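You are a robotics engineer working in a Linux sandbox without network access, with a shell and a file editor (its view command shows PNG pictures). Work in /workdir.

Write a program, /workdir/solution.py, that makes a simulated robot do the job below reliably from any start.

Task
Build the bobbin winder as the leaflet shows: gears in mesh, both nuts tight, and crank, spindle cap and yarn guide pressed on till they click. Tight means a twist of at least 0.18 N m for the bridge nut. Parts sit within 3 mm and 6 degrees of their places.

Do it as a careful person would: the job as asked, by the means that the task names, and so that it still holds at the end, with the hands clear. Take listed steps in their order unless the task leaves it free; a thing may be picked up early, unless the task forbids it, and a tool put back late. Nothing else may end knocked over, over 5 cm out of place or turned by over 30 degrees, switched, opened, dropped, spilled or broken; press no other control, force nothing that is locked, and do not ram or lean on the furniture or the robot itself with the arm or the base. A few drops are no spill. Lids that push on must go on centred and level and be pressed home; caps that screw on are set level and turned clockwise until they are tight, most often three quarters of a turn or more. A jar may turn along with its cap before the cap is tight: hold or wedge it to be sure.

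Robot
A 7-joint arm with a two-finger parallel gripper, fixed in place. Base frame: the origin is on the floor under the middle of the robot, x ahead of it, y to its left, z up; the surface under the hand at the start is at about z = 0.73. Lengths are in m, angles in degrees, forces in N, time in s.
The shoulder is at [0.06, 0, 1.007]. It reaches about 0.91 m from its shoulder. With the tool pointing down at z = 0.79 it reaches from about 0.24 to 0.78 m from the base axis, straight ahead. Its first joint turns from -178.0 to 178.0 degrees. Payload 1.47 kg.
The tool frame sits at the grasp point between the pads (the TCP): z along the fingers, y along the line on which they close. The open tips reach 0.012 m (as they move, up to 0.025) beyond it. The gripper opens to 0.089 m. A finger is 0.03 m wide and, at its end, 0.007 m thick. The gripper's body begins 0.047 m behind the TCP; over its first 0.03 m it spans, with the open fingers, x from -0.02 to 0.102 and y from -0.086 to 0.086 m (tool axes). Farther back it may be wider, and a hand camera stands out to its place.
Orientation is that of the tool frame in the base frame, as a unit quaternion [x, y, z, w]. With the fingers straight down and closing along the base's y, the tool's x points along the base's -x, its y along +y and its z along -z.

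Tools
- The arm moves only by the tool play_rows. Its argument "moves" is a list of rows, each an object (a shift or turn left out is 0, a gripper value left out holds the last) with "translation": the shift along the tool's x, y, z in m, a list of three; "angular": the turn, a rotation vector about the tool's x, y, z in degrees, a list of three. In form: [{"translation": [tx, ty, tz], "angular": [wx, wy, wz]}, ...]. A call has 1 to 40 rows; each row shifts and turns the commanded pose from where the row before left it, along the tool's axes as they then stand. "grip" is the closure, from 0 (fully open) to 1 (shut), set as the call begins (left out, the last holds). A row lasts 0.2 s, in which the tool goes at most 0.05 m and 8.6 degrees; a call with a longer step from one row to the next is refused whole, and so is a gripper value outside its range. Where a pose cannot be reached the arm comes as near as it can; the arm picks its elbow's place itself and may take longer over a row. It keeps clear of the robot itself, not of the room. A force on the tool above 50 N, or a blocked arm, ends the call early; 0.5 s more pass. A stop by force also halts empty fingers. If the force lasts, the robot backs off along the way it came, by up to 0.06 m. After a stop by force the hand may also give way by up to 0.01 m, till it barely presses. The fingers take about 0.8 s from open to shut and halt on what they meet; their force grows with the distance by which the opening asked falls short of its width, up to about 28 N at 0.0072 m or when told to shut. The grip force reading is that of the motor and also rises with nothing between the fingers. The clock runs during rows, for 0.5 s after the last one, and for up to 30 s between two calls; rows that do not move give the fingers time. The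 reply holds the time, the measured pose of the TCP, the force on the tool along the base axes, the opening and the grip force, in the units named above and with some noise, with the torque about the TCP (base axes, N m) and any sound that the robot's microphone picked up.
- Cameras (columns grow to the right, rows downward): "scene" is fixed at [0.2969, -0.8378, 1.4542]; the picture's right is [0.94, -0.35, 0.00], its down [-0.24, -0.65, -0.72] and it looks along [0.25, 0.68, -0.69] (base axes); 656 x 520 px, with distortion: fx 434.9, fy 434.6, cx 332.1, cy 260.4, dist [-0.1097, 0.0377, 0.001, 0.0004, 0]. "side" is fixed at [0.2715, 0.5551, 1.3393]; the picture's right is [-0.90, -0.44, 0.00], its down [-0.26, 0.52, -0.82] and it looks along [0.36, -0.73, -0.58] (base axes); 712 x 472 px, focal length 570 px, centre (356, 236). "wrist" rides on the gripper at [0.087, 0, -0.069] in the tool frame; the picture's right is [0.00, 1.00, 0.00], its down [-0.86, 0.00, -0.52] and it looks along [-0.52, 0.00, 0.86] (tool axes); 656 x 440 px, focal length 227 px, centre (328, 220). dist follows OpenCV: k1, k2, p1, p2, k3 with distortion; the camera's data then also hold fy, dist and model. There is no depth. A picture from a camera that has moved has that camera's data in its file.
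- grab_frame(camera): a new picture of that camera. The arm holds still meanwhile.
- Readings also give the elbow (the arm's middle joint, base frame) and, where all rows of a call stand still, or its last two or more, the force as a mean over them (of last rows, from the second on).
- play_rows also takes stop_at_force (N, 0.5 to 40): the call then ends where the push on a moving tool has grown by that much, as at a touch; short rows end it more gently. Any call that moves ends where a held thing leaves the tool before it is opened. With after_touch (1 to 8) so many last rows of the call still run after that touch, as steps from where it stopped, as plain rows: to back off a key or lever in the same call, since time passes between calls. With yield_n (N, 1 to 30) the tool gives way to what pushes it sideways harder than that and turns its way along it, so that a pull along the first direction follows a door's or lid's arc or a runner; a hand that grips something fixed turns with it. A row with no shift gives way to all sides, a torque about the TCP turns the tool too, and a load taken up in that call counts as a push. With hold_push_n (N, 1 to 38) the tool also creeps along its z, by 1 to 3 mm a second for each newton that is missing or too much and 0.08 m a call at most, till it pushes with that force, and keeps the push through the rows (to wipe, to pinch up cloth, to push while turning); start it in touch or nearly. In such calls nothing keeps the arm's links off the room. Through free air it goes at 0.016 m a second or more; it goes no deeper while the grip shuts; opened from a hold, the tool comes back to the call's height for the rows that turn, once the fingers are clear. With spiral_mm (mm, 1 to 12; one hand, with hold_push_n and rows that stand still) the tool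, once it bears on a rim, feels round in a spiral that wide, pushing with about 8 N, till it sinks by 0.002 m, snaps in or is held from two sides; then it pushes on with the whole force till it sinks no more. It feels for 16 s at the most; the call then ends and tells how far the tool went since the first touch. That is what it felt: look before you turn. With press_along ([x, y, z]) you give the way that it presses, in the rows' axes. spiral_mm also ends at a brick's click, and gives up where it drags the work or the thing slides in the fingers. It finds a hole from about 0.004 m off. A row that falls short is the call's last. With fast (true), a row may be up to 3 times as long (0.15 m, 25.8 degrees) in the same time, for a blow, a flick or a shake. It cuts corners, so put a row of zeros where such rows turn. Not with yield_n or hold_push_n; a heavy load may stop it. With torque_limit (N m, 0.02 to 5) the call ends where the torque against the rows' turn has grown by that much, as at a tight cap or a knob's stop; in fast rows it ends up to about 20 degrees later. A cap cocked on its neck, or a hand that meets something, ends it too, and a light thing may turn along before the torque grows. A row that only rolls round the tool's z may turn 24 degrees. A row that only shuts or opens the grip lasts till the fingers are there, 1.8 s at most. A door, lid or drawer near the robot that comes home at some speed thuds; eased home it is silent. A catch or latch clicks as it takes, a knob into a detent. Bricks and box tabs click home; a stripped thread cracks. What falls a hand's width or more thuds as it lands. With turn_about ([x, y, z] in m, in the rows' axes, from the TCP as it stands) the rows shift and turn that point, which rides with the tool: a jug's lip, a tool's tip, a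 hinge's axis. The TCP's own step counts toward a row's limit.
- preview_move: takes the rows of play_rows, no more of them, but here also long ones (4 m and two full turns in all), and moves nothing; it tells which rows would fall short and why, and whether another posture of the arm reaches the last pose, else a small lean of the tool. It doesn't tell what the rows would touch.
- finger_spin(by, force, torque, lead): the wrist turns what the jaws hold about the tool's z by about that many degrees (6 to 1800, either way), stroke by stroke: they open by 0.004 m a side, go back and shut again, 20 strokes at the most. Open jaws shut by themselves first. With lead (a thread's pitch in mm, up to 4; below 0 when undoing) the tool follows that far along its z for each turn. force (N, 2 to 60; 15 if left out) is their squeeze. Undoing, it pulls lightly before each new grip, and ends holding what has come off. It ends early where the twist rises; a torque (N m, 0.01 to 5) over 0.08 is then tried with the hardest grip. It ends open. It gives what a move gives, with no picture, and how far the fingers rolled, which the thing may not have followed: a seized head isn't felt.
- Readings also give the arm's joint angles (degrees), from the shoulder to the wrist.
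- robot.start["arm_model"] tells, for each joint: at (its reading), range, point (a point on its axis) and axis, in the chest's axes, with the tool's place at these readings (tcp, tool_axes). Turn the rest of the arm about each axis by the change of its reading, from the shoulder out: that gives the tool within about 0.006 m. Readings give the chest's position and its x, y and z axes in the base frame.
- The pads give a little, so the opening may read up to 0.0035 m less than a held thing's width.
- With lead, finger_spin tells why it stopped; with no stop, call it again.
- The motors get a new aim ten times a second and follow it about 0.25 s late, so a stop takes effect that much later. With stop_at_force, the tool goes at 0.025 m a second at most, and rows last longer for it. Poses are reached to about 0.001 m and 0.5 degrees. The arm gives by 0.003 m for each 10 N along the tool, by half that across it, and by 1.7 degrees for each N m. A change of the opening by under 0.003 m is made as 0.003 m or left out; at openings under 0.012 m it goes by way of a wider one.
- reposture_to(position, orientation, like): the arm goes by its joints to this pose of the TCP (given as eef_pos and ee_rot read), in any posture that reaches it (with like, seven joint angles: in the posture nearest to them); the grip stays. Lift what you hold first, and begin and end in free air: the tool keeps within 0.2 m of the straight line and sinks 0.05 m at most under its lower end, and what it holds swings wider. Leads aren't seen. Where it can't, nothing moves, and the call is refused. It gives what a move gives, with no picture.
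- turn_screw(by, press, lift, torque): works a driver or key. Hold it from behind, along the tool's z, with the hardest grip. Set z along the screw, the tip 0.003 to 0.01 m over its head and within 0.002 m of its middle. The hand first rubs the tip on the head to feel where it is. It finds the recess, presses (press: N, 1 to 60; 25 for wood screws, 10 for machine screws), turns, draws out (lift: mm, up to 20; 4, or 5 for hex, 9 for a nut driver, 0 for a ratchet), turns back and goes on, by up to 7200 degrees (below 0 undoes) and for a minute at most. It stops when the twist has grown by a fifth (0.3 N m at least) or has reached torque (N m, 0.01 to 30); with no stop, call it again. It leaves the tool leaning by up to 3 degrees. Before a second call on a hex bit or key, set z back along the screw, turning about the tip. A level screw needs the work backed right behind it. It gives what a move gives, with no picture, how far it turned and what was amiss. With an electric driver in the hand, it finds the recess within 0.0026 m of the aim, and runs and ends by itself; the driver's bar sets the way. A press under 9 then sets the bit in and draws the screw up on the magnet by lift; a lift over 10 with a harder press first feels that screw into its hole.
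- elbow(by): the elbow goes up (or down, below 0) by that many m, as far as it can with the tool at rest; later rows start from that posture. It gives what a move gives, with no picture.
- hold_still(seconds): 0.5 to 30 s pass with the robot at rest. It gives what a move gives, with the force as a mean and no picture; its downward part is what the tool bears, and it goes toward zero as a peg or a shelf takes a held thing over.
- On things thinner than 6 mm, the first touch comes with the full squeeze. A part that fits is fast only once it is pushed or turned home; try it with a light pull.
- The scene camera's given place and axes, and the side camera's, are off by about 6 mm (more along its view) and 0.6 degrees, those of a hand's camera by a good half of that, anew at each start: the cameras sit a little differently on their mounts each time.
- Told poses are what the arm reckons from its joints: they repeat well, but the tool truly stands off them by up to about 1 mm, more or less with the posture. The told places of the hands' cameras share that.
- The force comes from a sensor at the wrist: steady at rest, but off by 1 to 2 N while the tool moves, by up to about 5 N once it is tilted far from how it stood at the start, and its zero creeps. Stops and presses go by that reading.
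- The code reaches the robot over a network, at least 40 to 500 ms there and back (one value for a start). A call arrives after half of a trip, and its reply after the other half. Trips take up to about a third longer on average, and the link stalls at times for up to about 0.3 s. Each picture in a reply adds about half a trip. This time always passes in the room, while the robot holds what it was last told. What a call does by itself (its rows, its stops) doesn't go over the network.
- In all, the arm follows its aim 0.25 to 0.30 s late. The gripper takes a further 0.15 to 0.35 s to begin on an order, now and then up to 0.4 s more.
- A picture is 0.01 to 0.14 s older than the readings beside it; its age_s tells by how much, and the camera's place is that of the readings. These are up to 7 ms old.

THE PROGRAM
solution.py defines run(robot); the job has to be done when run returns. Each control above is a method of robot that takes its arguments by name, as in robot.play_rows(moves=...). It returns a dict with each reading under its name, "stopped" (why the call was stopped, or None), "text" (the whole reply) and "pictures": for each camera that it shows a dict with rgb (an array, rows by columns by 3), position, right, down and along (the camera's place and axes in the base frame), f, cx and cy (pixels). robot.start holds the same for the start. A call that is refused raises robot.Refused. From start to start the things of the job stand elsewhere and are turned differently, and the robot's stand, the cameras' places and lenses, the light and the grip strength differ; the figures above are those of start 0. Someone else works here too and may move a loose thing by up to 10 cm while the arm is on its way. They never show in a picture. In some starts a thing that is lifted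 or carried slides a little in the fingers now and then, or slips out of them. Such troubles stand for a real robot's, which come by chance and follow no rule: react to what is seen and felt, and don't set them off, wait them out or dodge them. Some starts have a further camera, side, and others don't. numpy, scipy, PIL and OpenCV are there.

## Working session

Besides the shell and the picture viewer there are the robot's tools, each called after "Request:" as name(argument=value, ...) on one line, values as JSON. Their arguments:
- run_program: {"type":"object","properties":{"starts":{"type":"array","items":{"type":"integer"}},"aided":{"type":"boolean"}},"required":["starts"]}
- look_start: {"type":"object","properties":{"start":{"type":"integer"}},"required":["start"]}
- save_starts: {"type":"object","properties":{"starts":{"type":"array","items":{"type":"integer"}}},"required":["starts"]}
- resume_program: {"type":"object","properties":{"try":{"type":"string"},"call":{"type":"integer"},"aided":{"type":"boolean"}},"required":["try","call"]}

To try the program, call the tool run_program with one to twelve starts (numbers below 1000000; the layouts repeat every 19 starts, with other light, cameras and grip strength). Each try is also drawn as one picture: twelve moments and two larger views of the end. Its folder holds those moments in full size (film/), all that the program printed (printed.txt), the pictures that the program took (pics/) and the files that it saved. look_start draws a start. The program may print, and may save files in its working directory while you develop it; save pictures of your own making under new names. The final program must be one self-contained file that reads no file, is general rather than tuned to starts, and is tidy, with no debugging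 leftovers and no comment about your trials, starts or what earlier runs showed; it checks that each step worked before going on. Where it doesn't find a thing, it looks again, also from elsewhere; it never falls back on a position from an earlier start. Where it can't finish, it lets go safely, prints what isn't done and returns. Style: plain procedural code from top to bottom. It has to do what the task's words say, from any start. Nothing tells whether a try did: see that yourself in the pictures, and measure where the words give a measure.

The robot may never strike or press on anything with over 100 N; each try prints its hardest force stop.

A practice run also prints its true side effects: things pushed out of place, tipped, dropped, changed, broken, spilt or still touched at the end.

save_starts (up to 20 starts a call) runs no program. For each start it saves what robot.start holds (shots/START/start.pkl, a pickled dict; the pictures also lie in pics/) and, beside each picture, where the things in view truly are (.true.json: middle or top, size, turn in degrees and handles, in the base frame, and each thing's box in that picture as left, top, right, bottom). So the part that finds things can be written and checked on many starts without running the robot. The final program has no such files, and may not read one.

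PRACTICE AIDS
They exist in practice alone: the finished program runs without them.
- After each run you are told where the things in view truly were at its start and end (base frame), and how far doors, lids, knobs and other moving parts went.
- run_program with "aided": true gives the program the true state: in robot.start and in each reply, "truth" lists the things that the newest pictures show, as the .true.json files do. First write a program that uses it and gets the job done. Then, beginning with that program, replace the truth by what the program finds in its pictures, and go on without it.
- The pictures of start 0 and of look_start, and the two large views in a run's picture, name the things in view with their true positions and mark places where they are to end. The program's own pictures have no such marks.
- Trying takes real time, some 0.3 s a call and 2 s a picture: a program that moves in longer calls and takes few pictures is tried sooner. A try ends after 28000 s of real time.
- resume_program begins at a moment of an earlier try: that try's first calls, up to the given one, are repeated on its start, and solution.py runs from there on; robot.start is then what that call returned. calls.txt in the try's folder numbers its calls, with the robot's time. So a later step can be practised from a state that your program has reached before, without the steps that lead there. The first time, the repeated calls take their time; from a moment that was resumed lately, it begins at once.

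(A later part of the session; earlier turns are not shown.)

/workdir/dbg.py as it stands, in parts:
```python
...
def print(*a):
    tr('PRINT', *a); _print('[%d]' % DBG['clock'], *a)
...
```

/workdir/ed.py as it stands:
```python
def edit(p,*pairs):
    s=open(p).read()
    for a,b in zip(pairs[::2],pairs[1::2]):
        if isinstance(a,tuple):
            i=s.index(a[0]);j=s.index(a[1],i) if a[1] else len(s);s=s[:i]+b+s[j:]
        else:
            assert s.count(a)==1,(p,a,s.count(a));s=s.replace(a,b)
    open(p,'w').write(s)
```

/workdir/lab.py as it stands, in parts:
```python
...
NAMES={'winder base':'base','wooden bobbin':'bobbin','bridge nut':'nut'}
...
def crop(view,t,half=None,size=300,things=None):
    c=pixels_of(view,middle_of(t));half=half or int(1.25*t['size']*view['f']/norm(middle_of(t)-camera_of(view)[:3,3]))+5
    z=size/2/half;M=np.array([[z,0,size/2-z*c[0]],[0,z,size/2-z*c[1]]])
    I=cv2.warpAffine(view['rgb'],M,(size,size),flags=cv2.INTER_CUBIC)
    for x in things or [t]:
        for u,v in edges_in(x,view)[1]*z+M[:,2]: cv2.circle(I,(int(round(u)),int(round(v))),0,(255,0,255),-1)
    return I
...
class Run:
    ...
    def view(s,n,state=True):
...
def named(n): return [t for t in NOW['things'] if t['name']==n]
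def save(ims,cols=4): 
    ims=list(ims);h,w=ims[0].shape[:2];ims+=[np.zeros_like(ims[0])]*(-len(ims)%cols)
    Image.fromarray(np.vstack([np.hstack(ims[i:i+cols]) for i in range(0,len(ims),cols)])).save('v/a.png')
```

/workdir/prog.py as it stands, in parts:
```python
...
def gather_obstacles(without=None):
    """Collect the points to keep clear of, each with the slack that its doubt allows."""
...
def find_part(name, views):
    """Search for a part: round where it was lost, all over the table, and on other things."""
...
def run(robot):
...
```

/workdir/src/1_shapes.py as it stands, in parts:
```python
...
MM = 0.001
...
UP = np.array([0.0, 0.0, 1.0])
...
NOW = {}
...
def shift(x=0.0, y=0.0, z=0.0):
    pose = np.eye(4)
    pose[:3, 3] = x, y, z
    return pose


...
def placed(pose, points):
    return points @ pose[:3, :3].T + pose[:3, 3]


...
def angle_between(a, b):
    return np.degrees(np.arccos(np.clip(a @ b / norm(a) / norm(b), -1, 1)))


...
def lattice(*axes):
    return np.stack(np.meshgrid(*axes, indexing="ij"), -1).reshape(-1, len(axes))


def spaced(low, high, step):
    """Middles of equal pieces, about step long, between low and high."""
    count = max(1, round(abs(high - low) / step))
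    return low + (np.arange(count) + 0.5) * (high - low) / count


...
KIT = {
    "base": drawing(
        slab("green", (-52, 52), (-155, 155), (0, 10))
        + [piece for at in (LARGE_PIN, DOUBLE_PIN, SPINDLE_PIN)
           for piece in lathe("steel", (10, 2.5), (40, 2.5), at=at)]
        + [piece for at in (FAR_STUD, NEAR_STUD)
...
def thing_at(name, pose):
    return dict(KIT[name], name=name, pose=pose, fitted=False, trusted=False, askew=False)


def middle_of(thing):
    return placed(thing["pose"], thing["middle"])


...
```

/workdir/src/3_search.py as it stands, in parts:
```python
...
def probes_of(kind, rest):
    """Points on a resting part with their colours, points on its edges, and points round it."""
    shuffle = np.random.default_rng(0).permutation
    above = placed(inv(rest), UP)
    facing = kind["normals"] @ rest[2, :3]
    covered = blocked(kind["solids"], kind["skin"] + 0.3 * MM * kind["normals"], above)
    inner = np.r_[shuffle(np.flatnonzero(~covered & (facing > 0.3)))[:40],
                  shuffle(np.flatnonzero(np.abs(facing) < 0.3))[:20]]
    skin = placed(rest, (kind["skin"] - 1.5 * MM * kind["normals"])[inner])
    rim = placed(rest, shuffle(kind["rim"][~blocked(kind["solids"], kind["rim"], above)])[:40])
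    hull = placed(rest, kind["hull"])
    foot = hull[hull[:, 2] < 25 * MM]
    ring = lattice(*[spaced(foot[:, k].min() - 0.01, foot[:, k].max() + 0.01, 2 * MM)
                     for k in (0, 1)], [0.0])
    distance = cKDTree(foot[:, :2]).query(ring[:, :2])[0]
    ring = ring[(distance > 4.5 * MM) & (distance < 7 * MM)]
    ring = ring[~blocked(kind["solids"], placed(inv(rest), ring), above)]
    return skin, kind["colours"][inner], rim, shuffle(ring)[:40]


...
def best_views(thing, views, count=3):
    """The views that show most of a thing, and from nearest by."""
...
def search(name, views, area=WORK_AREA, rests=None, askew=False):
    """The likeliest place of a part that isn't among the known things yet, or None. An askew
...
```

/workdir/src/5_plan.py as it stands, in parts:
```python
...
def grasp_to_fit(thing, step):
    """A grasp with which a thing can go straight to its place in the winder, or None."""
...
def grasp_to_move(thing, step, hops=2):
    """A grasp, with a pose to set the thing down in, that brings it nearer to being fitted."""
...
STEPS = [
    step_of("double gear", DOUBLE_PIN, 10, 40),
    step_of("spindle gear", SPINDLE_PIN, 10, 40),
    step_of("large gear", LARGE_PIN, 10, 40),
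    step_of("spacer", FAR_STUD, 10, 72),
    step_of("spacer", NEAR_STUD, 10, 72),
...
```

Request:
run_program(starts=[52,56,64,69,57,58,59,60], aided=true)

```text
start 52: the program ran to its end; ended at 867 s after 447 calls; force stops 0; side effects: none; picture: runs/026_start52/film.png
truly, at the start (base frame, m): spindle gear middle [0.446, 0.381, 0.8], turned 62.0 degrees; double gear middle [0.425, 0.467, 0.748], turned -176.0 degrees; large gear middle [0.41, 0.255, 0.768], turned 92.0 degrees; spacer middle [0.548, 0.491, 0.749], turned -163.0 degrees; spacer middle [0.58, 0.417, 0.749], turned -88.0 degrees; bridge middle [0.692, 0.243, 0.735], turned -108.0 degrees; drive collar middle [0.596, -0.065, 0.736], turned -32.0 degrees; wooden bobbin middle [0.74, -0.079, 0.763], turned 134.0 degrees; tension disc middle [0.454, 0.168, 0.734], turned 19.0 degrees; tension weight middle [0.757, -0.149, 0.739], turned 115.0 degrees; bridge nut middle [0.472, -0.087, 0.736], turned 108.0 degrees; bridge nut middle [0.483, -0.145, 0.736], turned -139.0 degrees; crank middle [0.847, -0.117, 0.741], turned 24.0 degrees; spindle cap middle [0.436, 0.063, 0.739], turned -162.0 degrees; yarn guide middle [0.543, -0.268, 0.738], turned -114.0 degrees
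truly, at the end (base frame, m): spindle gear middle [0.563, 0.17, 0.81], turned 27.0 degrees; double gear middle [0.563, 0.223, 0.758], turned 161.0 degrees; large gear middle [0.563, 0.282, 0.778], turned 96.0 degrees; spacer middle [0.563, 0.129, 0.759], turned -173.0 degrees; spacer middle [0.563, 0.346, 0.759], turned -43.0 degrees; bridge middle [0.638, 0.243, 0.735], turned -90.0 degrees; drive collar middle [0.596, -0.065, 0.736], turned -32.0 degrees; wooden bobbin middle [0.74, -0.079, 0.763], turned 134.0 degrees; tension disc middle [0.454, 0.168, 0.734], turned 19.0 degrees; tension weight middle [0.757, -0.149, 0.739], turned 115.0 degrees; bridge nut middle [0.472, -0.087, 0.736], turned 108.0 degrees; bridge nut middle [0.483, -0.145, 0.736], turned -139.0 degrees; crank middle [0.847, -0.117, 0.741], turned 24.0 degrees; spindle cap middle [0.436, 0.063, 0.739], turned -162.0 degrees; yarn guide middle [0.543, -0.268, 0.738], turned -114.0 degrees; bobbin winder leaflet middle [0.866, 0.199, 0.863], turned -89.0 degrees
truly, parts that move: light switch rocker turns from -7 (shut) to 7 (open) degrees: 7 at the start, 7 to 7 on the way, 7 at the end
[304] Beginning again: the spacer slipped out of the fingers.
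[374] Beginning again: the spacer isn't in sight.
[447] Beginning again: the spacer can't be reached.
[634] Beginning again: the bridge slipped out of the fingers.
[701] Beginning again: the bridge can't be reached.
[777] Beginning again: the bridge can't be reached.
[851] Beginning again: the bridge can't be reached.
[867] Not done: bridge, nut, nut, crank, drive collar, bobbin, spindle cap, tension disc, yarn guide, tension weight.

start 56: the program ran to its end; ended at 198 s after 101 calls; force stops 0; side effects: none; picture: runs/026_start56/film.png
truly, at the start (base frame, m): spindle gear middle [0.529, 0.341, 0.8], turned -65.0 degrees; double gear middle [0.285, 0.246, 0.748], turned -25.0 degrees; large gear middle [0.684, 0.411, 0.769], turned 31.0 degrees; spacer middle [0.388, 0.236, 0.749], turned -99.0 degrees; spacer middle [0.647, 0.301, 0.749], turned 2.0 degrees; bridge middle [0.689, 0.129, 0.735], turned -104.0 degrees; drive collar middle [0.827, -0.209, 0.736], turned -109.0 degrees; wooden bobbin middle [0.607, -0.349, 0.763], turned 59.0 degrees; tension disc middle [0.679, -0.26, 0.734], turned 6.0 degrees; tension weight middle [0.612, -0.257, 0.739], turned -24.0 degrees; bridge nut middle [0.527, -0.29, 0.736], turned 177.0 degrees; bridge nut middle [0.587, -0.193, 0.736], turned -126.0 degrees; crank middle [0.505, -0.385, 0.741], turned 10.0 degrees; spindle cap middle [0.398, -0.177, 0.739], turned -13.0 degrees; yarn guide middle [0.509, -0.168, 0.738], turned -116.0 degrees; winder base middle [0.563, 0.06, 0.766], turned -90.0 degrees
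truly, at the end (base frame, m): spindle gear middle [0.529, 0.341, 0.8], turned -65.0 degrees; double gear middle [0.494, 0.145, 0.756], turned -46.0 degrees; large gear middle [0.684, 0.411, 0.769], turned 31.0 degrees; spacer middle [0.388, 0.236, 0.749], turned -99.0 degrees; spacer middle [0.647, 0.301, 0.749], turned 2.0 degrees; bridge middle [0.689, 0.129, 0.735], turned -104.0 degrees; drive collar middle [0.827, -0.209, 0.736], turned -109.0 degrees; wooden bobbin middle [0.607, -0.349, 0.763], turned 59.0 degrees; tension disc middle [0.679, -0.26, 0.734], turned 6.0 degrees; tension weight middle [0.612, -0.257, 0.739], turned -24.0 degrees; bridge nut middle [0.527, -0.29, 0.736], turned 177.0 degrees; bridge nut middle [0.587, -0.193, 0.736], turned -126.0 degrees; crank middle [0.505, -0.385, 0.741], turned 10.0 degrees; spindle cap middle [0.398, -0.177, 0.739], turned -13.0 degrees; yarn guide middle [0.509, -0.168, 0.738], turned -116.0 degrees; winder base middle [0.563, 0.06, 0.766], turned -90.0 degrees
[125] Beginning again: the double gear slipped out of the fingers.
[197] ews), search(name, views, area, askew=True)]
                                   ~~~~~~^^^^^^^^^^^^^^^^^^^^^^^^^^^^^^^
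  File "solution.py", line 1843, in g
    try: r = f(*a, **k)
             ~^^^^^^^^^
  File "solution.py", line 770, in search
    for thing in islice(filter(has_room, things), 50 if askew else 10):
                 ~~~~~~^^^^^^^^^^^^^^^^^^^^^^^^^^^^^^^^^^^^^^^^^^^^^^^
  File "solution.py", line 769, in <genexpr>
    things = (dict(thing_at(name, pose), askew=askew) for pose in poses)
                                                                  ^^^^^
  File "solution.py", line 654, in likely_poses
    + gathered([around] * len(ring), ring, yaws))
      ~~~~~~~~^^^^^^^^^^^^^^^^^^^^^^^^^^^^^^^^^^
  File "solution.py", line 635, in gathered
    rows, columns = np.array(maps[0].shape) - 2 * border
                             ~~~~^^^
IndexError: list index out of range

start 64: the program ran to its end; ended at 256 s after 139 calls; force stops 0; side effects: none; picture: runs/026_start64/film.png
truly, at the start (base frame, m): spindle gear middle [0.787, 0.47, 0.8], turned 137.0 degrees; double gear middle [0.64, 0.337, 0.748], turned 9.0 degrees; large gear middle [0.431, 0.323, 0.768], turned -98.0 degrees; spacer middle [0.561, 0.401, 0.749], turned -4.0 degrees; spacer middle [0.705, 0.24, 0.749], turned -167.0 degrees; bridge middle [0.673, 0.046, 0.735], turned -87.0 degrees; drive collar middle [0.636, -0.178, 0.736], turned 50.0 degrees; wooden bobbin middle [0.645, -0.3, 0.763], turned -23.0 degrees; tension disc middle [0.413, -0.174, 0.734], turned -2.0 degrees; tension weight middle [0.718, -0.41, 0.739], turned 152.0 degrees; bridge nut middle [0.724, -0.115, 0.736], turned -68.0 degrees; bridge nut middle [0.523, -0.316, 0.736], turned 23.0 degrees; crank middle [0.539, -0.147, 0.741], turned -30.0 degrees; spindle cap middle [0.416, -0.027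, 0.739], turned 96.0 degrees; yarn guide middle [0.592, -0.235, 0.738], turned -73.0 degrees; winder base middle [0.563, 0.06, 0.766], turned -90.0 degrees
truly, at the end (base frame, m): spindle gear middle [0.521, 0.184, 0.748], turned 15.0 degrees; double gear middle [0.563, 0.072, 0.758], turned 15.0 degrees; large gear middle [0.431, 0.323, 0.768], turned -98.0 degrees; spacer middle [0.561, 0.401, 0.749], turned -4.0 degrees; spacer middle [0.705, 0.24, 0.749], turned -167.0 degrees; bridge middle [0.673, 0.046, 0.735], turned -87.0 degrees; drive collar middle [0.636, -0.178, 0.736], turned 50.0 degrees; wooden bobbin middle [0.645, -0.3, 0.763], turned -23.0 degrees; tension disc middle [0.413, -0.174, 0.734], turned -2.0 degrees; tension weight middle [0.718, -0.41, 0.739], turned 152.0 degrees; bridge nut middle [0.724, -0.115, 0.736], turned -68.0 degrees; bridge nut middle [0.523, -0.316, 0.736], turned 23.0 degrees; crank middle [0.539, -0.147, 0.741], turned -30.0 degrees; spindle cap middle [0.416, -0.027, 0.739], turned 96.0 degrees; yarn guide middle [0.592, -0.235, 0.738], turned -73.0 degrees; winder base middle [0.563, 0.06, 0.766], turned -90.0 degrees
[203] Beginning again: the spindle gear slipped out of the fingers.
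[255] ews), search(name, views, area, askew=True)]
                                   ~~~~~~^^^^^^^^^^^^^^^^^^^^^^^^^^^^^^^
  File "solution.py", line 1843, in g
    try: r = f(*a, **k)
             ~^^^^^^^^^
  File "solution.py", line 770, in search
    for thing in islice(filter(has_room, things), 50 if askew else 10):
                 ~~~~~~^^^^^^^^^^^^^^^^^^^^^^^^^^^^^^^^^^^^^^^^^^^^^^^
  File "solution.py", line 769, in <genexpr>
    things = (dict(thing_at(name, pose), askew=askew) for pose in poses)
                                                                  ^^^^^
  File "solution.py", line 654, in likely_poses
    + gathered([around] * len(ring), ring, yaws))
      ~~~~~~~~^^^^^^^^^^^^^^^^^^^^^^^^^^^^^^^^^^
  File "solution.py", line 635, in gathered
    rows, columns = np.array(maps[0].shape) - 2 * border
                             ~~~~^^^
IndexError: list index out of range

start 69: the program ran to its end; ended at 285 s after 157 calls; force stops 0; side effects: none; picture: runs/026_start69/film.png
truly, at the start (base frame, m): spindle gear middle [0.639, 0.303, 0.8], turned 89.0 degrees; double gear middle [0.711, 0.135, 0.748], turned 149.0 degrees; large gear middle [0.756, 0.317, 0.768], turned 123.0 degrees; spacer middle [0.606, 0.387, 0.749], turned 125.0 degrees; spacer middle [0.476, 0.285, 0.749], turned 59.0 degrees; bridge middle [0.743, -0.146, 0.735], turned -75.0 degrees; drive collar middle [0.593, -0.321, 0.736], turned -5.0 degrees; wooden bobbin middle [0.818, -0.356, 0.763], turned 121.0 degrees; tension disc middle [0.537, -0.343, 0.734], turned -143.0 degrees; tension weight middle [0.439, -0.354, 0.739], turned 113.0 degrees; bridge nut middle [0.528, -0.255, 0.736], turned 84.0 degrees; bridge nut middle [0.5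, -0.154, 0.736], turned 85.0 degrees; crank middle [0.559, -0.53, 0.741], turned -86.0 degrees; spindle cap middle [0.589, -0.417, 0.739], turned 157.0 degrees; yarn guide middle [0.682, -0.351, 0.738], turned -133.0 degrees; winder base middle [0.613, -0.09, 0.766], turned -90.0 degrees
truly, at the end (base frame, m): spindle gear middle [0.613, -0.13, 0.81], turned 49.0 degrees; double gear middle [0.613, -0.078, 0.758], turned 105.0 degrees; large gear middle [0.564, -0.006, 0.777], turned 69.0 degrees; spacer middle [0.606, 0.387, 0.749], turned 125.0 degrees; spacer middle [0.476, 0.285, 0.749], turned 59.0 degrees; bridge middle [0.743, -0.146, 0.735], turned -75.0 degrees; drive collar middle [0.593, -0.321, 0.736], turned -5.0 degrees; wooden bobbin middle [0.818, -0.356, 0.763], turned 121.0 degrees; tension disc middle [0.537, -0.343, 0.734], turned -143.0 degrees; tension weight middle [0.439, -0.354, 0.739], turned 113.0 degrees; bridge nut middle [0.528, -0.255, 0.736], turned 84.0 degrees; bridge nut middle [0.5, -0.154, 0.736], turned 85.0 degrees; crank middle [0.559, -0.53, 0.741], turned -86.0 degrees; spindle cap middle [0.589, -0.417, 0.739], turned 157.0 degrees; yarn guide middle [0.682, -0.351, 0.738], turned -133.0 degrees; winder base middle [0.613, -0.09, 0.766], turned -90.0 degrees
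[225] Beginning again: the large gear slipped out of the fingers.
[284] ews), search(name, views, area, askew=True)]
                                   ~~~~~~^^^^^^^^^^^^^^^^^^^^^^^^^^^^^^^
  File "solution.py", line 1843, in g
    try: r = f(*a, **k)
             ~^^^^^^^^^
  File "solution.py", line 770, in search
    for thing in islice(filter(has_room, things), 50 if askew else 10):
                 ~~~~~~^^^^^^^^^^^^^^^^^^^^^^^^^^^^^^^^^^^^^^^^^^^^^^^
  File "solution.py", line 769, in <genexpr>
    things = (dict(thing_at(name, pose), askew=askew) for pose in poses)
                                                                  ^^^^^
  File "solution.py", line 654, in likely_poses
    + gathered([around] * len(ring), ring, yaws))
      ~~~~~~~~^^^^^^^^^^^^^^^^^^^^^^^^^^^^^^^^^^
  File "solution.py", line 635, in gathered
    rows, columns = np.array(maps[0].shape) - 2 * border
                             ~~~~^^^
IndexError: list index out of range

start 57: the program ran to its end; ended at 227 s after 151 calls; force stops 0; side effects: none; picture: runs/026_start57/film.png
truly, at the start (base frame, m): spindle gear middle [0.881, 0.115, 0.8], turned -85.0 degrees; double gear middle [0.657, 0.035, 0.748], turned 17.0 degrees; large gear middle [0.547, 0.18, 0.77], turned -1.0 degrees; spacer middle [0.743, -0.128, 0.749], turned 8.0 degrees; spacer middle [0.452, -0.125, 0.749], turned -8.0 degrees; bridge middle [0.677, -0.188, 0.735], turned 85.0 degrees; drive collar middle [0.614, -0.414, 0.736], turned -91.0 degrees; wooden bobbin middle [0.548, -0.513, 0.763], turned 70.0 degrees; tension disc middle [0.43, -0.558, 0.734], turned 52.0 degrees; tension weight middle [0.496, -0.396, 0.739], turned 40.0 degrees; bridge nut middle [0.424,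 -0.194, 0.736], turned 1.0 degrees; bridge nut middle [0.368, -0.32, 0.736], turned -118.0 degrees; crank middle [0.382, -0.426, 0.741], turned 22.0 degrees; spindle cap middle [0.56, -0.459, 0.739], turned -166.0 degrees; yarn guide middle [0.639, -0.496, 0.738], turned 14.0 degrees; winder base middle [0.563, -0.19, 0.766], turned -90.0 degrees
truly, at the end (base frame, m): spindle gear middle [0.881, 0.115, 0.8], turned -85.0 degrees; double gear middle [0.638, -0.111, 0.758], turned -5.0 degrees; large gear middle [0.547, 0.18, 0.77], turned -1.0 degrees; spacer middle [0.743, -0.128, 0.749], turned 8.0 degrees; spacer middle [0.452, -0.125, 0.749], turned -8.0 degrees; bridge middle [0.677, -0.188, 0.735], turned 85.0 degrees; drive collar middle [0.614, -0.414, 0.736], turned -91.0 degrees; wooden bobbin middle [0.548, -0.513, 0.763], turned 70.0 degrees; tension disc middle [0.43, -0.558, 0.734], turned 52.0 degrees; tension weight middle [0.496, -0.396, 0.739], turned 40.0 degrees; bridge nut middle [0.424, -0.194, 0.736], turned 1.0 degrees; bridge nut middle [0.368, -0.32, 0.736], turned -118.0 degrees; crank middle [0.382, -0.426, 0.741], turned 22.0 degrees; spindle cap middle [0.56, -0.459, 0.739], turned -166.0 degrees; yarn guide middle [0.639, -0.496, 0.738], turned 14.0 degrees; winder base middle [0.563, -0.19, 0.766], turned -90.0 degrees
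[91] Beginning again: something is no longer where it was.
[171] Beginning again: the double gear slipped out of the fingers.
[226] ews), search(name, views, area, askew=True)]
                                   ~~~~~~^^^^^^^^^^^^^^^^^^^^^^^^^^^^^^^
  File "solution.py", line 1843, in g
    try: r = f(*a, **k)
             ~^^^^^^^^^
  File "solution.py", line 770, in search
    for thing in islice(filter(has_room, things), 50 if askew else 10):
                 ~~~~~~^^^^^^^^^^^^^^^^^^^^^^^^^^^^^^^^^^^^^^^^^^^^^^^
  File "solution.py", line 769, in <genexpr>
    things = (dict(thing_at(name, pose), askew=askew) for pose in poses)
                                                                  ^^^^^
  File "solution.py", line 654, in likely_poses
    + gathered([around] * len(ring), ring, yaws))
      ~~~~~~~~^^^^^^^^^^^^^^^^^^^^^^^^^^^^^^^^^^
  File "solution.py", line 635, in gathered
    rows, columns = np.array(maps[0].shape) - 2 * border
                             ~~~~^^^
IndexError: list index out of range

start 58: the program ran to its end; ended at 188 s after 121 calls; force stops 0; side effects: none; picture: runs/026_start58/film.png
truly, at the start (base frame, m): spindle gear middle [0.457, -0.043, 0.8], turned -110.0 degrees; double gear middle [0.729, 0.145, 0.748], turned -88.0 degrees; large gear middle [0.488, 0.25, 0.768], turned 28.0 degrees; spacer middle [0.743, 0.074, 0.749], turned -129.0 degrees; spacer middle [0.643, 0.411, 0.749], turned -100.0 degrees; bridge middle [0.702, -0.091, 0.735], turned -89.0 degrees; drive collar middle [0.593, -0.269, 0.736], turned 131.0 degrees; wooden bobbin middle [0.742, -0.431, 0.763], turned -158.0 degrees; tension disc middle [0.596, -0.448, 0.734], turned -66.0 degrees; tension weight middle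 [0.619, -0.35, 0.739], turned 38.0 degrees; bridge nut middle [0.502, -0.131, 0.736], turned 11.0 degrees; bridge nut middle [0.835, -0.287, 0.736], turned -141.0 degrees; crank middle [0.45, -0.411, 0.741], turned 160.0 degrees; spindle cap middle [0.504, -0.346, 0.739], turned -52.0 degrees; yarn guide middle [0.42, -0.288, 0.738], turned -147.0 degrees; winder base middle [0.613, -0.04, 0.766], turned -90.0 degrees
truly, at the end (base frame, m): spindle gear middle [0.504, -0.054, 0.8], turned -104.0 degrees; double gear middle [0.613, -0.028, 0.758], turned -132.0 degrees; large gear middle [0.488, 0.25, 0.768], turned 28.0 degrees; spacer middle [0.743, 0.074, 0.749], turned -129.0 degrees; spacer middle [0.643, 0.411, 0.749], turned -100.0 degrees; bridge middle [0.702, -0.091, 0.735], turned -89.0 degrees; drive collar middle [0.593, -0.269, 0.736], turned 131.0 degrees; wooden bobbin middle [0.742, -0.431, 0.763], turned -158.0 degrees; tension disc middle [0.596, -0.448, 0.734], turned -66.0 degrees; tension weight middle [0.619, -0.35, 0.739], turned 38.0 degrees; bridge nut middle [0.502, -0.131, 0.736], turned 11.0 degrees; bridge nut middle [0.835, -0.287, 0.736], turned -141.0 degrees; crank middle [0.45, -0.411, 0.741], turned 160.0 degrees; spindle cap middle [0.504, -0.346, 0.739], turned -52.0 degrees; yarn guide middle [0.42, -0.288, 0.738], turned -147.0 degrees; winder base middle [0.613, -0.04, 0.766], turned -90.0 degrees
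[135] Beginning again: the spindle gear slipped out of the fingers.
[187] ews), search(name, views, area, askew=True)]
                                   ~~~~~~^^^^^^^^^^^^^^^^^^^^^^^^^^^^^^^
  File "solution.py", line 1843, in g
    try: r = f(*a, **k)
             ~^^^^^^^^^
  File "solution.py", line 770, in search
    for thing in islice(filter(has_room, things), 50 if askew else 10):
                 ~~~~~~^^^^^^^^^^^^^^^^^^^^^^^^^^^^^^^^^^^^^^^^^^^^^^^
  File "solution.py", line 769, in <genexpr>
    things = (dict(thing_at(name, pose), askew=askew) for pose in poses)
                                                                  ^^^^^
  File "solution.py", line 654, in likely_poses
    + gathered([around] * len(ring), ring, yaws))
      ~~~~~~~~^^^^^^^^^^^^^^^^^^^^^^^^^^^^^^^^^^
  File "solution.py", line 635, in gathered
    rows, columns = np.array(maps[0].shape) - 2 * border
                             ~~~~^^^
IndexError: list index out of range

start 59: the program ran to its end; ended at 889 s after 502 calls; force stops 0; side effects: none; picture: runs/026_start59/film.png
truly, at the start (base frame, m): spindle gear middle [0.391, 0.195, 0.8], turned -68.0 degrees; double gear middle [0.559, 0.312, 0.748], turned -75.0 degrees; large gear middle [0.354, 0.096, 0.768], turned -8.0 degrees; spacer middle [0.554, 0.204, 0.749], turned 141.0 degrees; spacer middle [0.612, 0.23, 0.749], turned 20.0 degrees; bridge middle [0.697, -0.028, 0.735], turned 76.0 degrees; drive collar middle [0.813, -0.325, 0.736], turned 161.0 degrees; wooden bobbin middle [0.666, -0.469, 0.763], turned -177.0 degrees; tension disc middle [0.624, -0.208, 0.734], turned -99.0 degrees; tension weight middle [0.686, -0.317, 0.739], turned 117.0 degrees; bridge nut middle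 [0.576, -0.368, 0.736], turned 176.0 degrees; bridge nut middle [0.442, -0.216, 0.736], turned -64.0 degrees; crank middle [0.447, -0.013, 0.741], turned 112.0 degrees; spindle cap middle [0.503, -0.358, 0.739], turned -129.0 degrees; yarn guide middle [0.515, -0.195, 0.738], turned -8.0 degrees; winder base middle [0.563, 0.01, 0.766], turned -90.0 degrees
truly, at the end (base frame, m): spindle gear middle [0.563, -0.03, 0.81], turned -75.0 degrees; double gear middle [0.563, 0.022, 0.758], turned -146.0 degrees; large gear middle [0.563, 0.082, 0.778], turned 0.0 degrees; spacer middle [0.563, 0.146, 0.759], turned -158.0 degrees; spacer middle [0.562, -0.072, 0.759], turned 51.0 degrees; bridge middle [0.563, 0.038, 0.783], turned -90.0 degrees; drive collar middle [0.813, -0.325, 0.736], turned 161.0 degrees; wooden bobbin middle [0.666, -0.469, 0.763], turned -177.0 degrees; tension disc middle [0.624, -0.208, 0.734], turned -99.0 degrees; tension weight middle [0.686, -0.317, 0.739], turned 117.0 degrees; bridge nut middle [0.563, -0.072, 0.8], turned -168.0 degrees; bridge nut middle [0.563, 0.145, 0.8], turned -34.0 degrees; crank middle [0.472, 0.141, 0.75], turned 180.0 degrees; spindle cap middle [0.503, -0.358, 0.739], turned -129.0 degrees; yarn guide middle [0.515, -0.195, 0.738], turned -8.0 degrees; winder base middle [0.563, 0.01, 0.766], turned -90.0 degrees
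[273] Beginning again: the spacer slipped out of the fingers.
[686] Beginning again: the crank slipped out of the fingers.
[748] Beginning again: the crank can't be reached.
[809] Beginning again: the crank can't be reached.
[873] Beginning again: the crank can't be reached.
[888] Not done: crank, drive collar, bobbin, spindle cap, tension disc, yarn guide, tension weight.

start 60: the program ran to its end; ended at 272 s after 175 calls; force stops 0; side effects: none; picture: runs/026_start60/film.png
truly, at the start (base frame, m): spindle gear middle [0.419, 0.386, 0.8], turned -87.0 degrees; double gear middle [0.398, 0.084, 0.748], turned -57.0 degrees; large gear middle [0.454, 0.271, 0.768], turned -50.0 degrees; spacer middle [0.696, 0.345, 0.749], turned -131.0 degrees; spacer middle [0.72, 0.075, 0.749], turned 114.0 degrees; bridge middle [0.657, 0.043, 0.735], turned -86.0 degrees; drive collar middle [0.702, -0.115, 0.736], turned -67.0 degrees; wooden bobbin middle [0.637, -0.295, 0.763], turned 4.0 degrees; tension disc middle [0.745, -0.271, 0.734], turned 41.0 degrees; tension weight middle [0.501, -0.288, 0.739], turned 125.0 degrees; bridge nut middle [0.437, -0.221, 0.736], turned -150.0 degrees; bridge nut middle [0.522, -0.231, 0.736], turned -155.0 degrees; crank middle [0.381, -0.049, 0.741], turned -110.0 degrees; spindle cap middle [0.612, -0.238, 0.739], turned 135.0 degrees; yarn guide middle [0.863, -0.306, 0.738], turned -106.0 degrees; locking pin middle [0.496, 0.503, 0.758], turned -90.0 degrees
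truly, at the end (base frame, m): spindle gear middle [0.618, 0.144, 0.745], turned -159.0 degrees; double gear middle [0.563, 0.022, 0.758], turned -103.0 degrees; large gear middle [0.454, 0.271, 0.768], turned -50.0 degrees; spacer middle [0.696, 0.345, 0.749], turned -131.0 degrees; spacer middle [0.72, 0.075, 0.749], turned 114.0 degrees; bridge middle [0.657, 0.043, 0.735], turned -86.0 degrees; drive collar middle [0.702, -0.115, 0.736], turned -67.0 degrees; wooden bobbin middle [0.637, -0.295, 0.763], turned 4.0 degrees; tension disc middle [0.745, -0.271, 0.734], turned 41.0 degrees; tension weight middle [0.501, -0.288, 0.739], turned 125.0 degrees; bridge nut middle [0.437, -0.221, 0.736], turned -150.0 degrees; bridge nut middle [0.522, -0.231, 0.736], turned -155.0 degrees; crank middle [0.381, -0.049, 0.741], turned -110.0 degrees; spindle cap middle [0.612, -0.238, 0.739], turned 135.0 degrees; yarn guide middle [0.863, -0.306, 0.738], turned -106.0 degrees; winder base middle [0.563, 0.01, 0.766], turned -90.0 degrees
[104] Beginning again: the double gear slipped out of the fingers.
[217] Beginning again: the spindle gear slipped out of the fingers.
[271] ews), search(name, views, area, askew=True)]
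                                   ~~~~~~^^^^^^^^^^^^^^^^^^^^^^^^^^^^^^^
  File "solution.py", line 1843, in g
    try: r = f(*a, **k)
             ~^^^^^^^^^
  File "solution.py", line 770, in search
    for thing in islice(filter(has_room, things), 50 if askew else 10):
                 ~~~~~~^^^^^^^^^^^^^^^^^^^^^^^^^^^^^^^^^^^^^^^^^^^^^^^
  File "solution.py", line 769, in <genexpr>
    things = (dict(thing_at(name, pose), askew=askew) for pose in poses)
                                                                  ^^^^^
  File "solution.py", line 654, in likely_poses
    + gathered([around] * len(ring), ring, yaws))
      ~~~~~~~~^^^^^^^^^^^^^^^^^^^^^^^^^^^^^^^^^^
  File "solution.py", line 635, in gathered
    rows, columns = np.array(maps[0].shape) - 2 * border
                             ~~~~^^^
IndexError: list index out of range
```

```bash
cd /workdir; grep -h "DROP\|FOUND" runs/026_*/trace.txt | sed 's/  */ /g; s/array//g; s/, /,/g' | cut -c1-170; python - <<'EOF'
from ed import edit
edit('src/3_search.py',
('    hull = placed(rest, kind["hull"])\n    foot','    return skin, kind["colours"]'),'''    hull = placed(rest, kind["hull"])
    ring = lattice(*[spaced(hull[:, k].min() - 0.01, hull[:, k].max() + 0.01, 2 * MM)
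                     for k in (0, 1)], [0.0])
    distance = cKDTree(hull[:, :2]).query(ring[:, :2])[0]
    ring = ring[(distance > 4.5 * MM) & (distance < 7 * MM)]
''')
EOF
cat > t15.py <<'EOF'
# replay the search for a fallen part: t15.py run[:k] ...   (k-th take_stock after a loss; default last)
from lab import *
import re
def episodes(R):
    L=open(R.d+'/trace.txt').read().split('\n');out=[]
    for i,l in enumerate(L):
        m=re.search(r"TAKE_STOCK \['([a-z ]+)'\]",l)
        if m:
            ns=[]
            for x in L[i+1:]:
                if 'SEARCH' in x or 'TAKE_STOCK' in x or 'PRINT' in x and 'left out' not in x: break
                if 'LOOK' in x: ns.append(int(x.split()[0]))
            out.append((m.group(1),ns))
    return out
def truth_of(name,V):
    T={tuple(t['centre']):t for v in V[-4:] for t in v['truth'] if NAMES.get(t['name'],t['name'])==name}
    T=[t for t in T.values() if not any(norm(middle_of(k)-t['centre'])<.012 for k in named(name))];return T[0] if T else None
if __name__=='__main__':
  ims=[]
  for a in sys.argv[1:]:
    R=Run(a.split(':')[0]);name,ns=episodes(R)[int((a+':-1').split(':')[1])];V=[R.view(n) for n in ns]
    T=truth_of(name,V);NOW['lost']={name:np.mean([v['hand'][:3,3] for v in V[-4:]],0)};t0=time.time()
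    t=find_part(name,V)
    print(a,name,'true',(placed(inv(NOW['base']['pose']),np.array(T['centre']))*1e3).round(),T['tilt'],'found',t and ('%.2f'%t['rating'],t['askew'],((middle_of(t)-T['centre'])*1e3).round(),round(angle_between(t['pose'][:3,2],UP))),'%.0fs'%(time.time()-t0),end=' ')
    if t:
        ims+=[crop(v,t,size=260) for v in (best_views(t,V)*2)[:2]]
        NOW['things'].append(t);gather_obstacles(t);step=[s for s in STEPS if s['name']==name][-1];t0=time.time()
        g=grasp_to_fit(t,step) or grasp_to_move(t,step);print('grasp',g and ('down' in g,g['width'],round(angle_between((g['twin']@g['tool'])[:3,2],-UP))),'%.0fs'%(time.time()-t0))
    else:
        x=thing_at(name,shift(*T['centre'])@shift(*-KIT[name]['middle']));ims+=[crop(v,x,size=260,things=[NOW['base']]) for v in V[-2:]];print()
  save(ims,6)
EOF
export OMP_NUM_THREADS=1 OPENBLAS_NUM_THREADS=1; python t15.py 026_start56 026_start64 026_start69 026_start57 026_start58 026_start60 026_start52:0 026_start52 026_start59
```

```text
 141 300.2 DROP spacer [ 22. -31. 195.]
 187 374.3 FOUND spacer None TRUE [(([193.,-94.,9.]),90),(([ -0.,137.,29.]),0)]
 228 447.0 FOUND spacer ('0.61',False,([196.,-95.,9.]),90) TRUE [(([193.,-94.,9.]),90),(([ -0.,137.,29.]),0)]
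 263 510.7 FOUND spacer ('0.66',True,([194.,-95.,9.]),89) TRUE [(([193.,-94.,9.]),90),(([ -0.,137.,29.]),0)]
 314 629.2 DROP bridge [ 68. 37. 181.]
 360 701.8 FOUND bridge ('0.88',False,([75.,33.,5.]),0) TRUE [(([75.,34.,5.]),0)]
 402 777.4 FOUND bridge ('0.87',False,([75.,33.,5.]),0) TRUE [(([75.,34.,5.]),0)]
 443 851.9 FOUND bridge ('0.87',False,([75.,33.,5.]),0) TRUE [(([75.,34.,5.]),0)]
 54 121.2 DROP double gear [-59. 82. 86.]
 91 143.0 FOUND double gear ('0.63',False,([173.,287.,18.]),0) TRUE [(([173.,288.,18.]),0)]
 103 167.7 DROP double gear [75. 78. 83.]
 73 131.6 DROP spindle gear [-108. -14. 138.]
 139 270.0 DROP spacer [ 42. 34. 224.]
 186 337.0 FOUND spacer ('0.74',False,([99.,15.,9.]),90) TRUE [(([ 0.,136.,29.]),0),(([99.,16.,9.]),90)]
 363 682.8 DROP crank [-49. 129. 128.]
 410 748.5 FOUND crank ('0.69',False,([-90.,130.,20.]),0) TRUE [(([-91.,131.,20.]),0)]
 451 809.7 FOUND crank ('0.68',False,([-91.,131.,20.]),0) TRUE [(([-91.,131.,20.]),0)]
 493 873.4 FOUND crank ('0.68',False,([-90.,131.,20.]),0) TRUE [(([-91.,131.,20.]),0)]
 51 100.8 DROP double gear [-104. 60. 85.]
 95 155.4 FOUND double gear ('0.71',False,([-101.,60.,18.]),0) TRUE [(([-100.,60.,18.]),0)]
 129 213.1 DROP spindle gear [ 2. 42. 175.]
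 93 199.4 DROP spindle gear [ 1. 37. 176.]
 110 220.7 DROP large gear [ -2. 103. 143.]
026_start56 double gear true [-69.  85.  26.] 11 found ('0.72', True, array([ 1., -0., -0.]), 11) 30s grasp (True, 0.018000000000000002, 15) 2s
026_start64 spindle gear true [-42. 124.  18.] 98 found ('0.66', True, array([-0.,  1., -2.]), 98) 27s grasp (True, 0.0172, 0) 1s
026_start69 large gear true [-50.  85.  47.] 34 found ('0.62', True, array([ 1., -1.,  1.]), 33) 24s grasp (True, 0.0175, 15) 0s
026_start57 double gear true [75. 79. 28.] 0 found ('0.64', True, array([ 0., -0.,  1.]), 0) 32s grasp (True, 0.018000000000000002, 0) 2s
026_start58 spindle gear true [-109.  -14.   70.] 0 found ('0.56', False, array([ 1., -0.,  0.]), 0) 18s grasp (False, 0.0078, 0) 0s
026_start60 spindle gear true [ 56. 134.  15.] 94 found ('0.63', True, array([ 1., -0., -2.]), 95) 28s grasp (True, 0.0172, 0) 1s
026_start52:0 spacer true [193. -94.   9.] 90 found None 4s 
026_start52 bridge true [75. 34.  5.] 0 found ('0.87', False, array([-0., -1.,  0.]), 0) 3s grasp None 3s
026_start59 crank true [-91. 131.  20.] 0 found ('0.68', False, array([0., 0., 0.]), 0) 2s grasp None 2s
```

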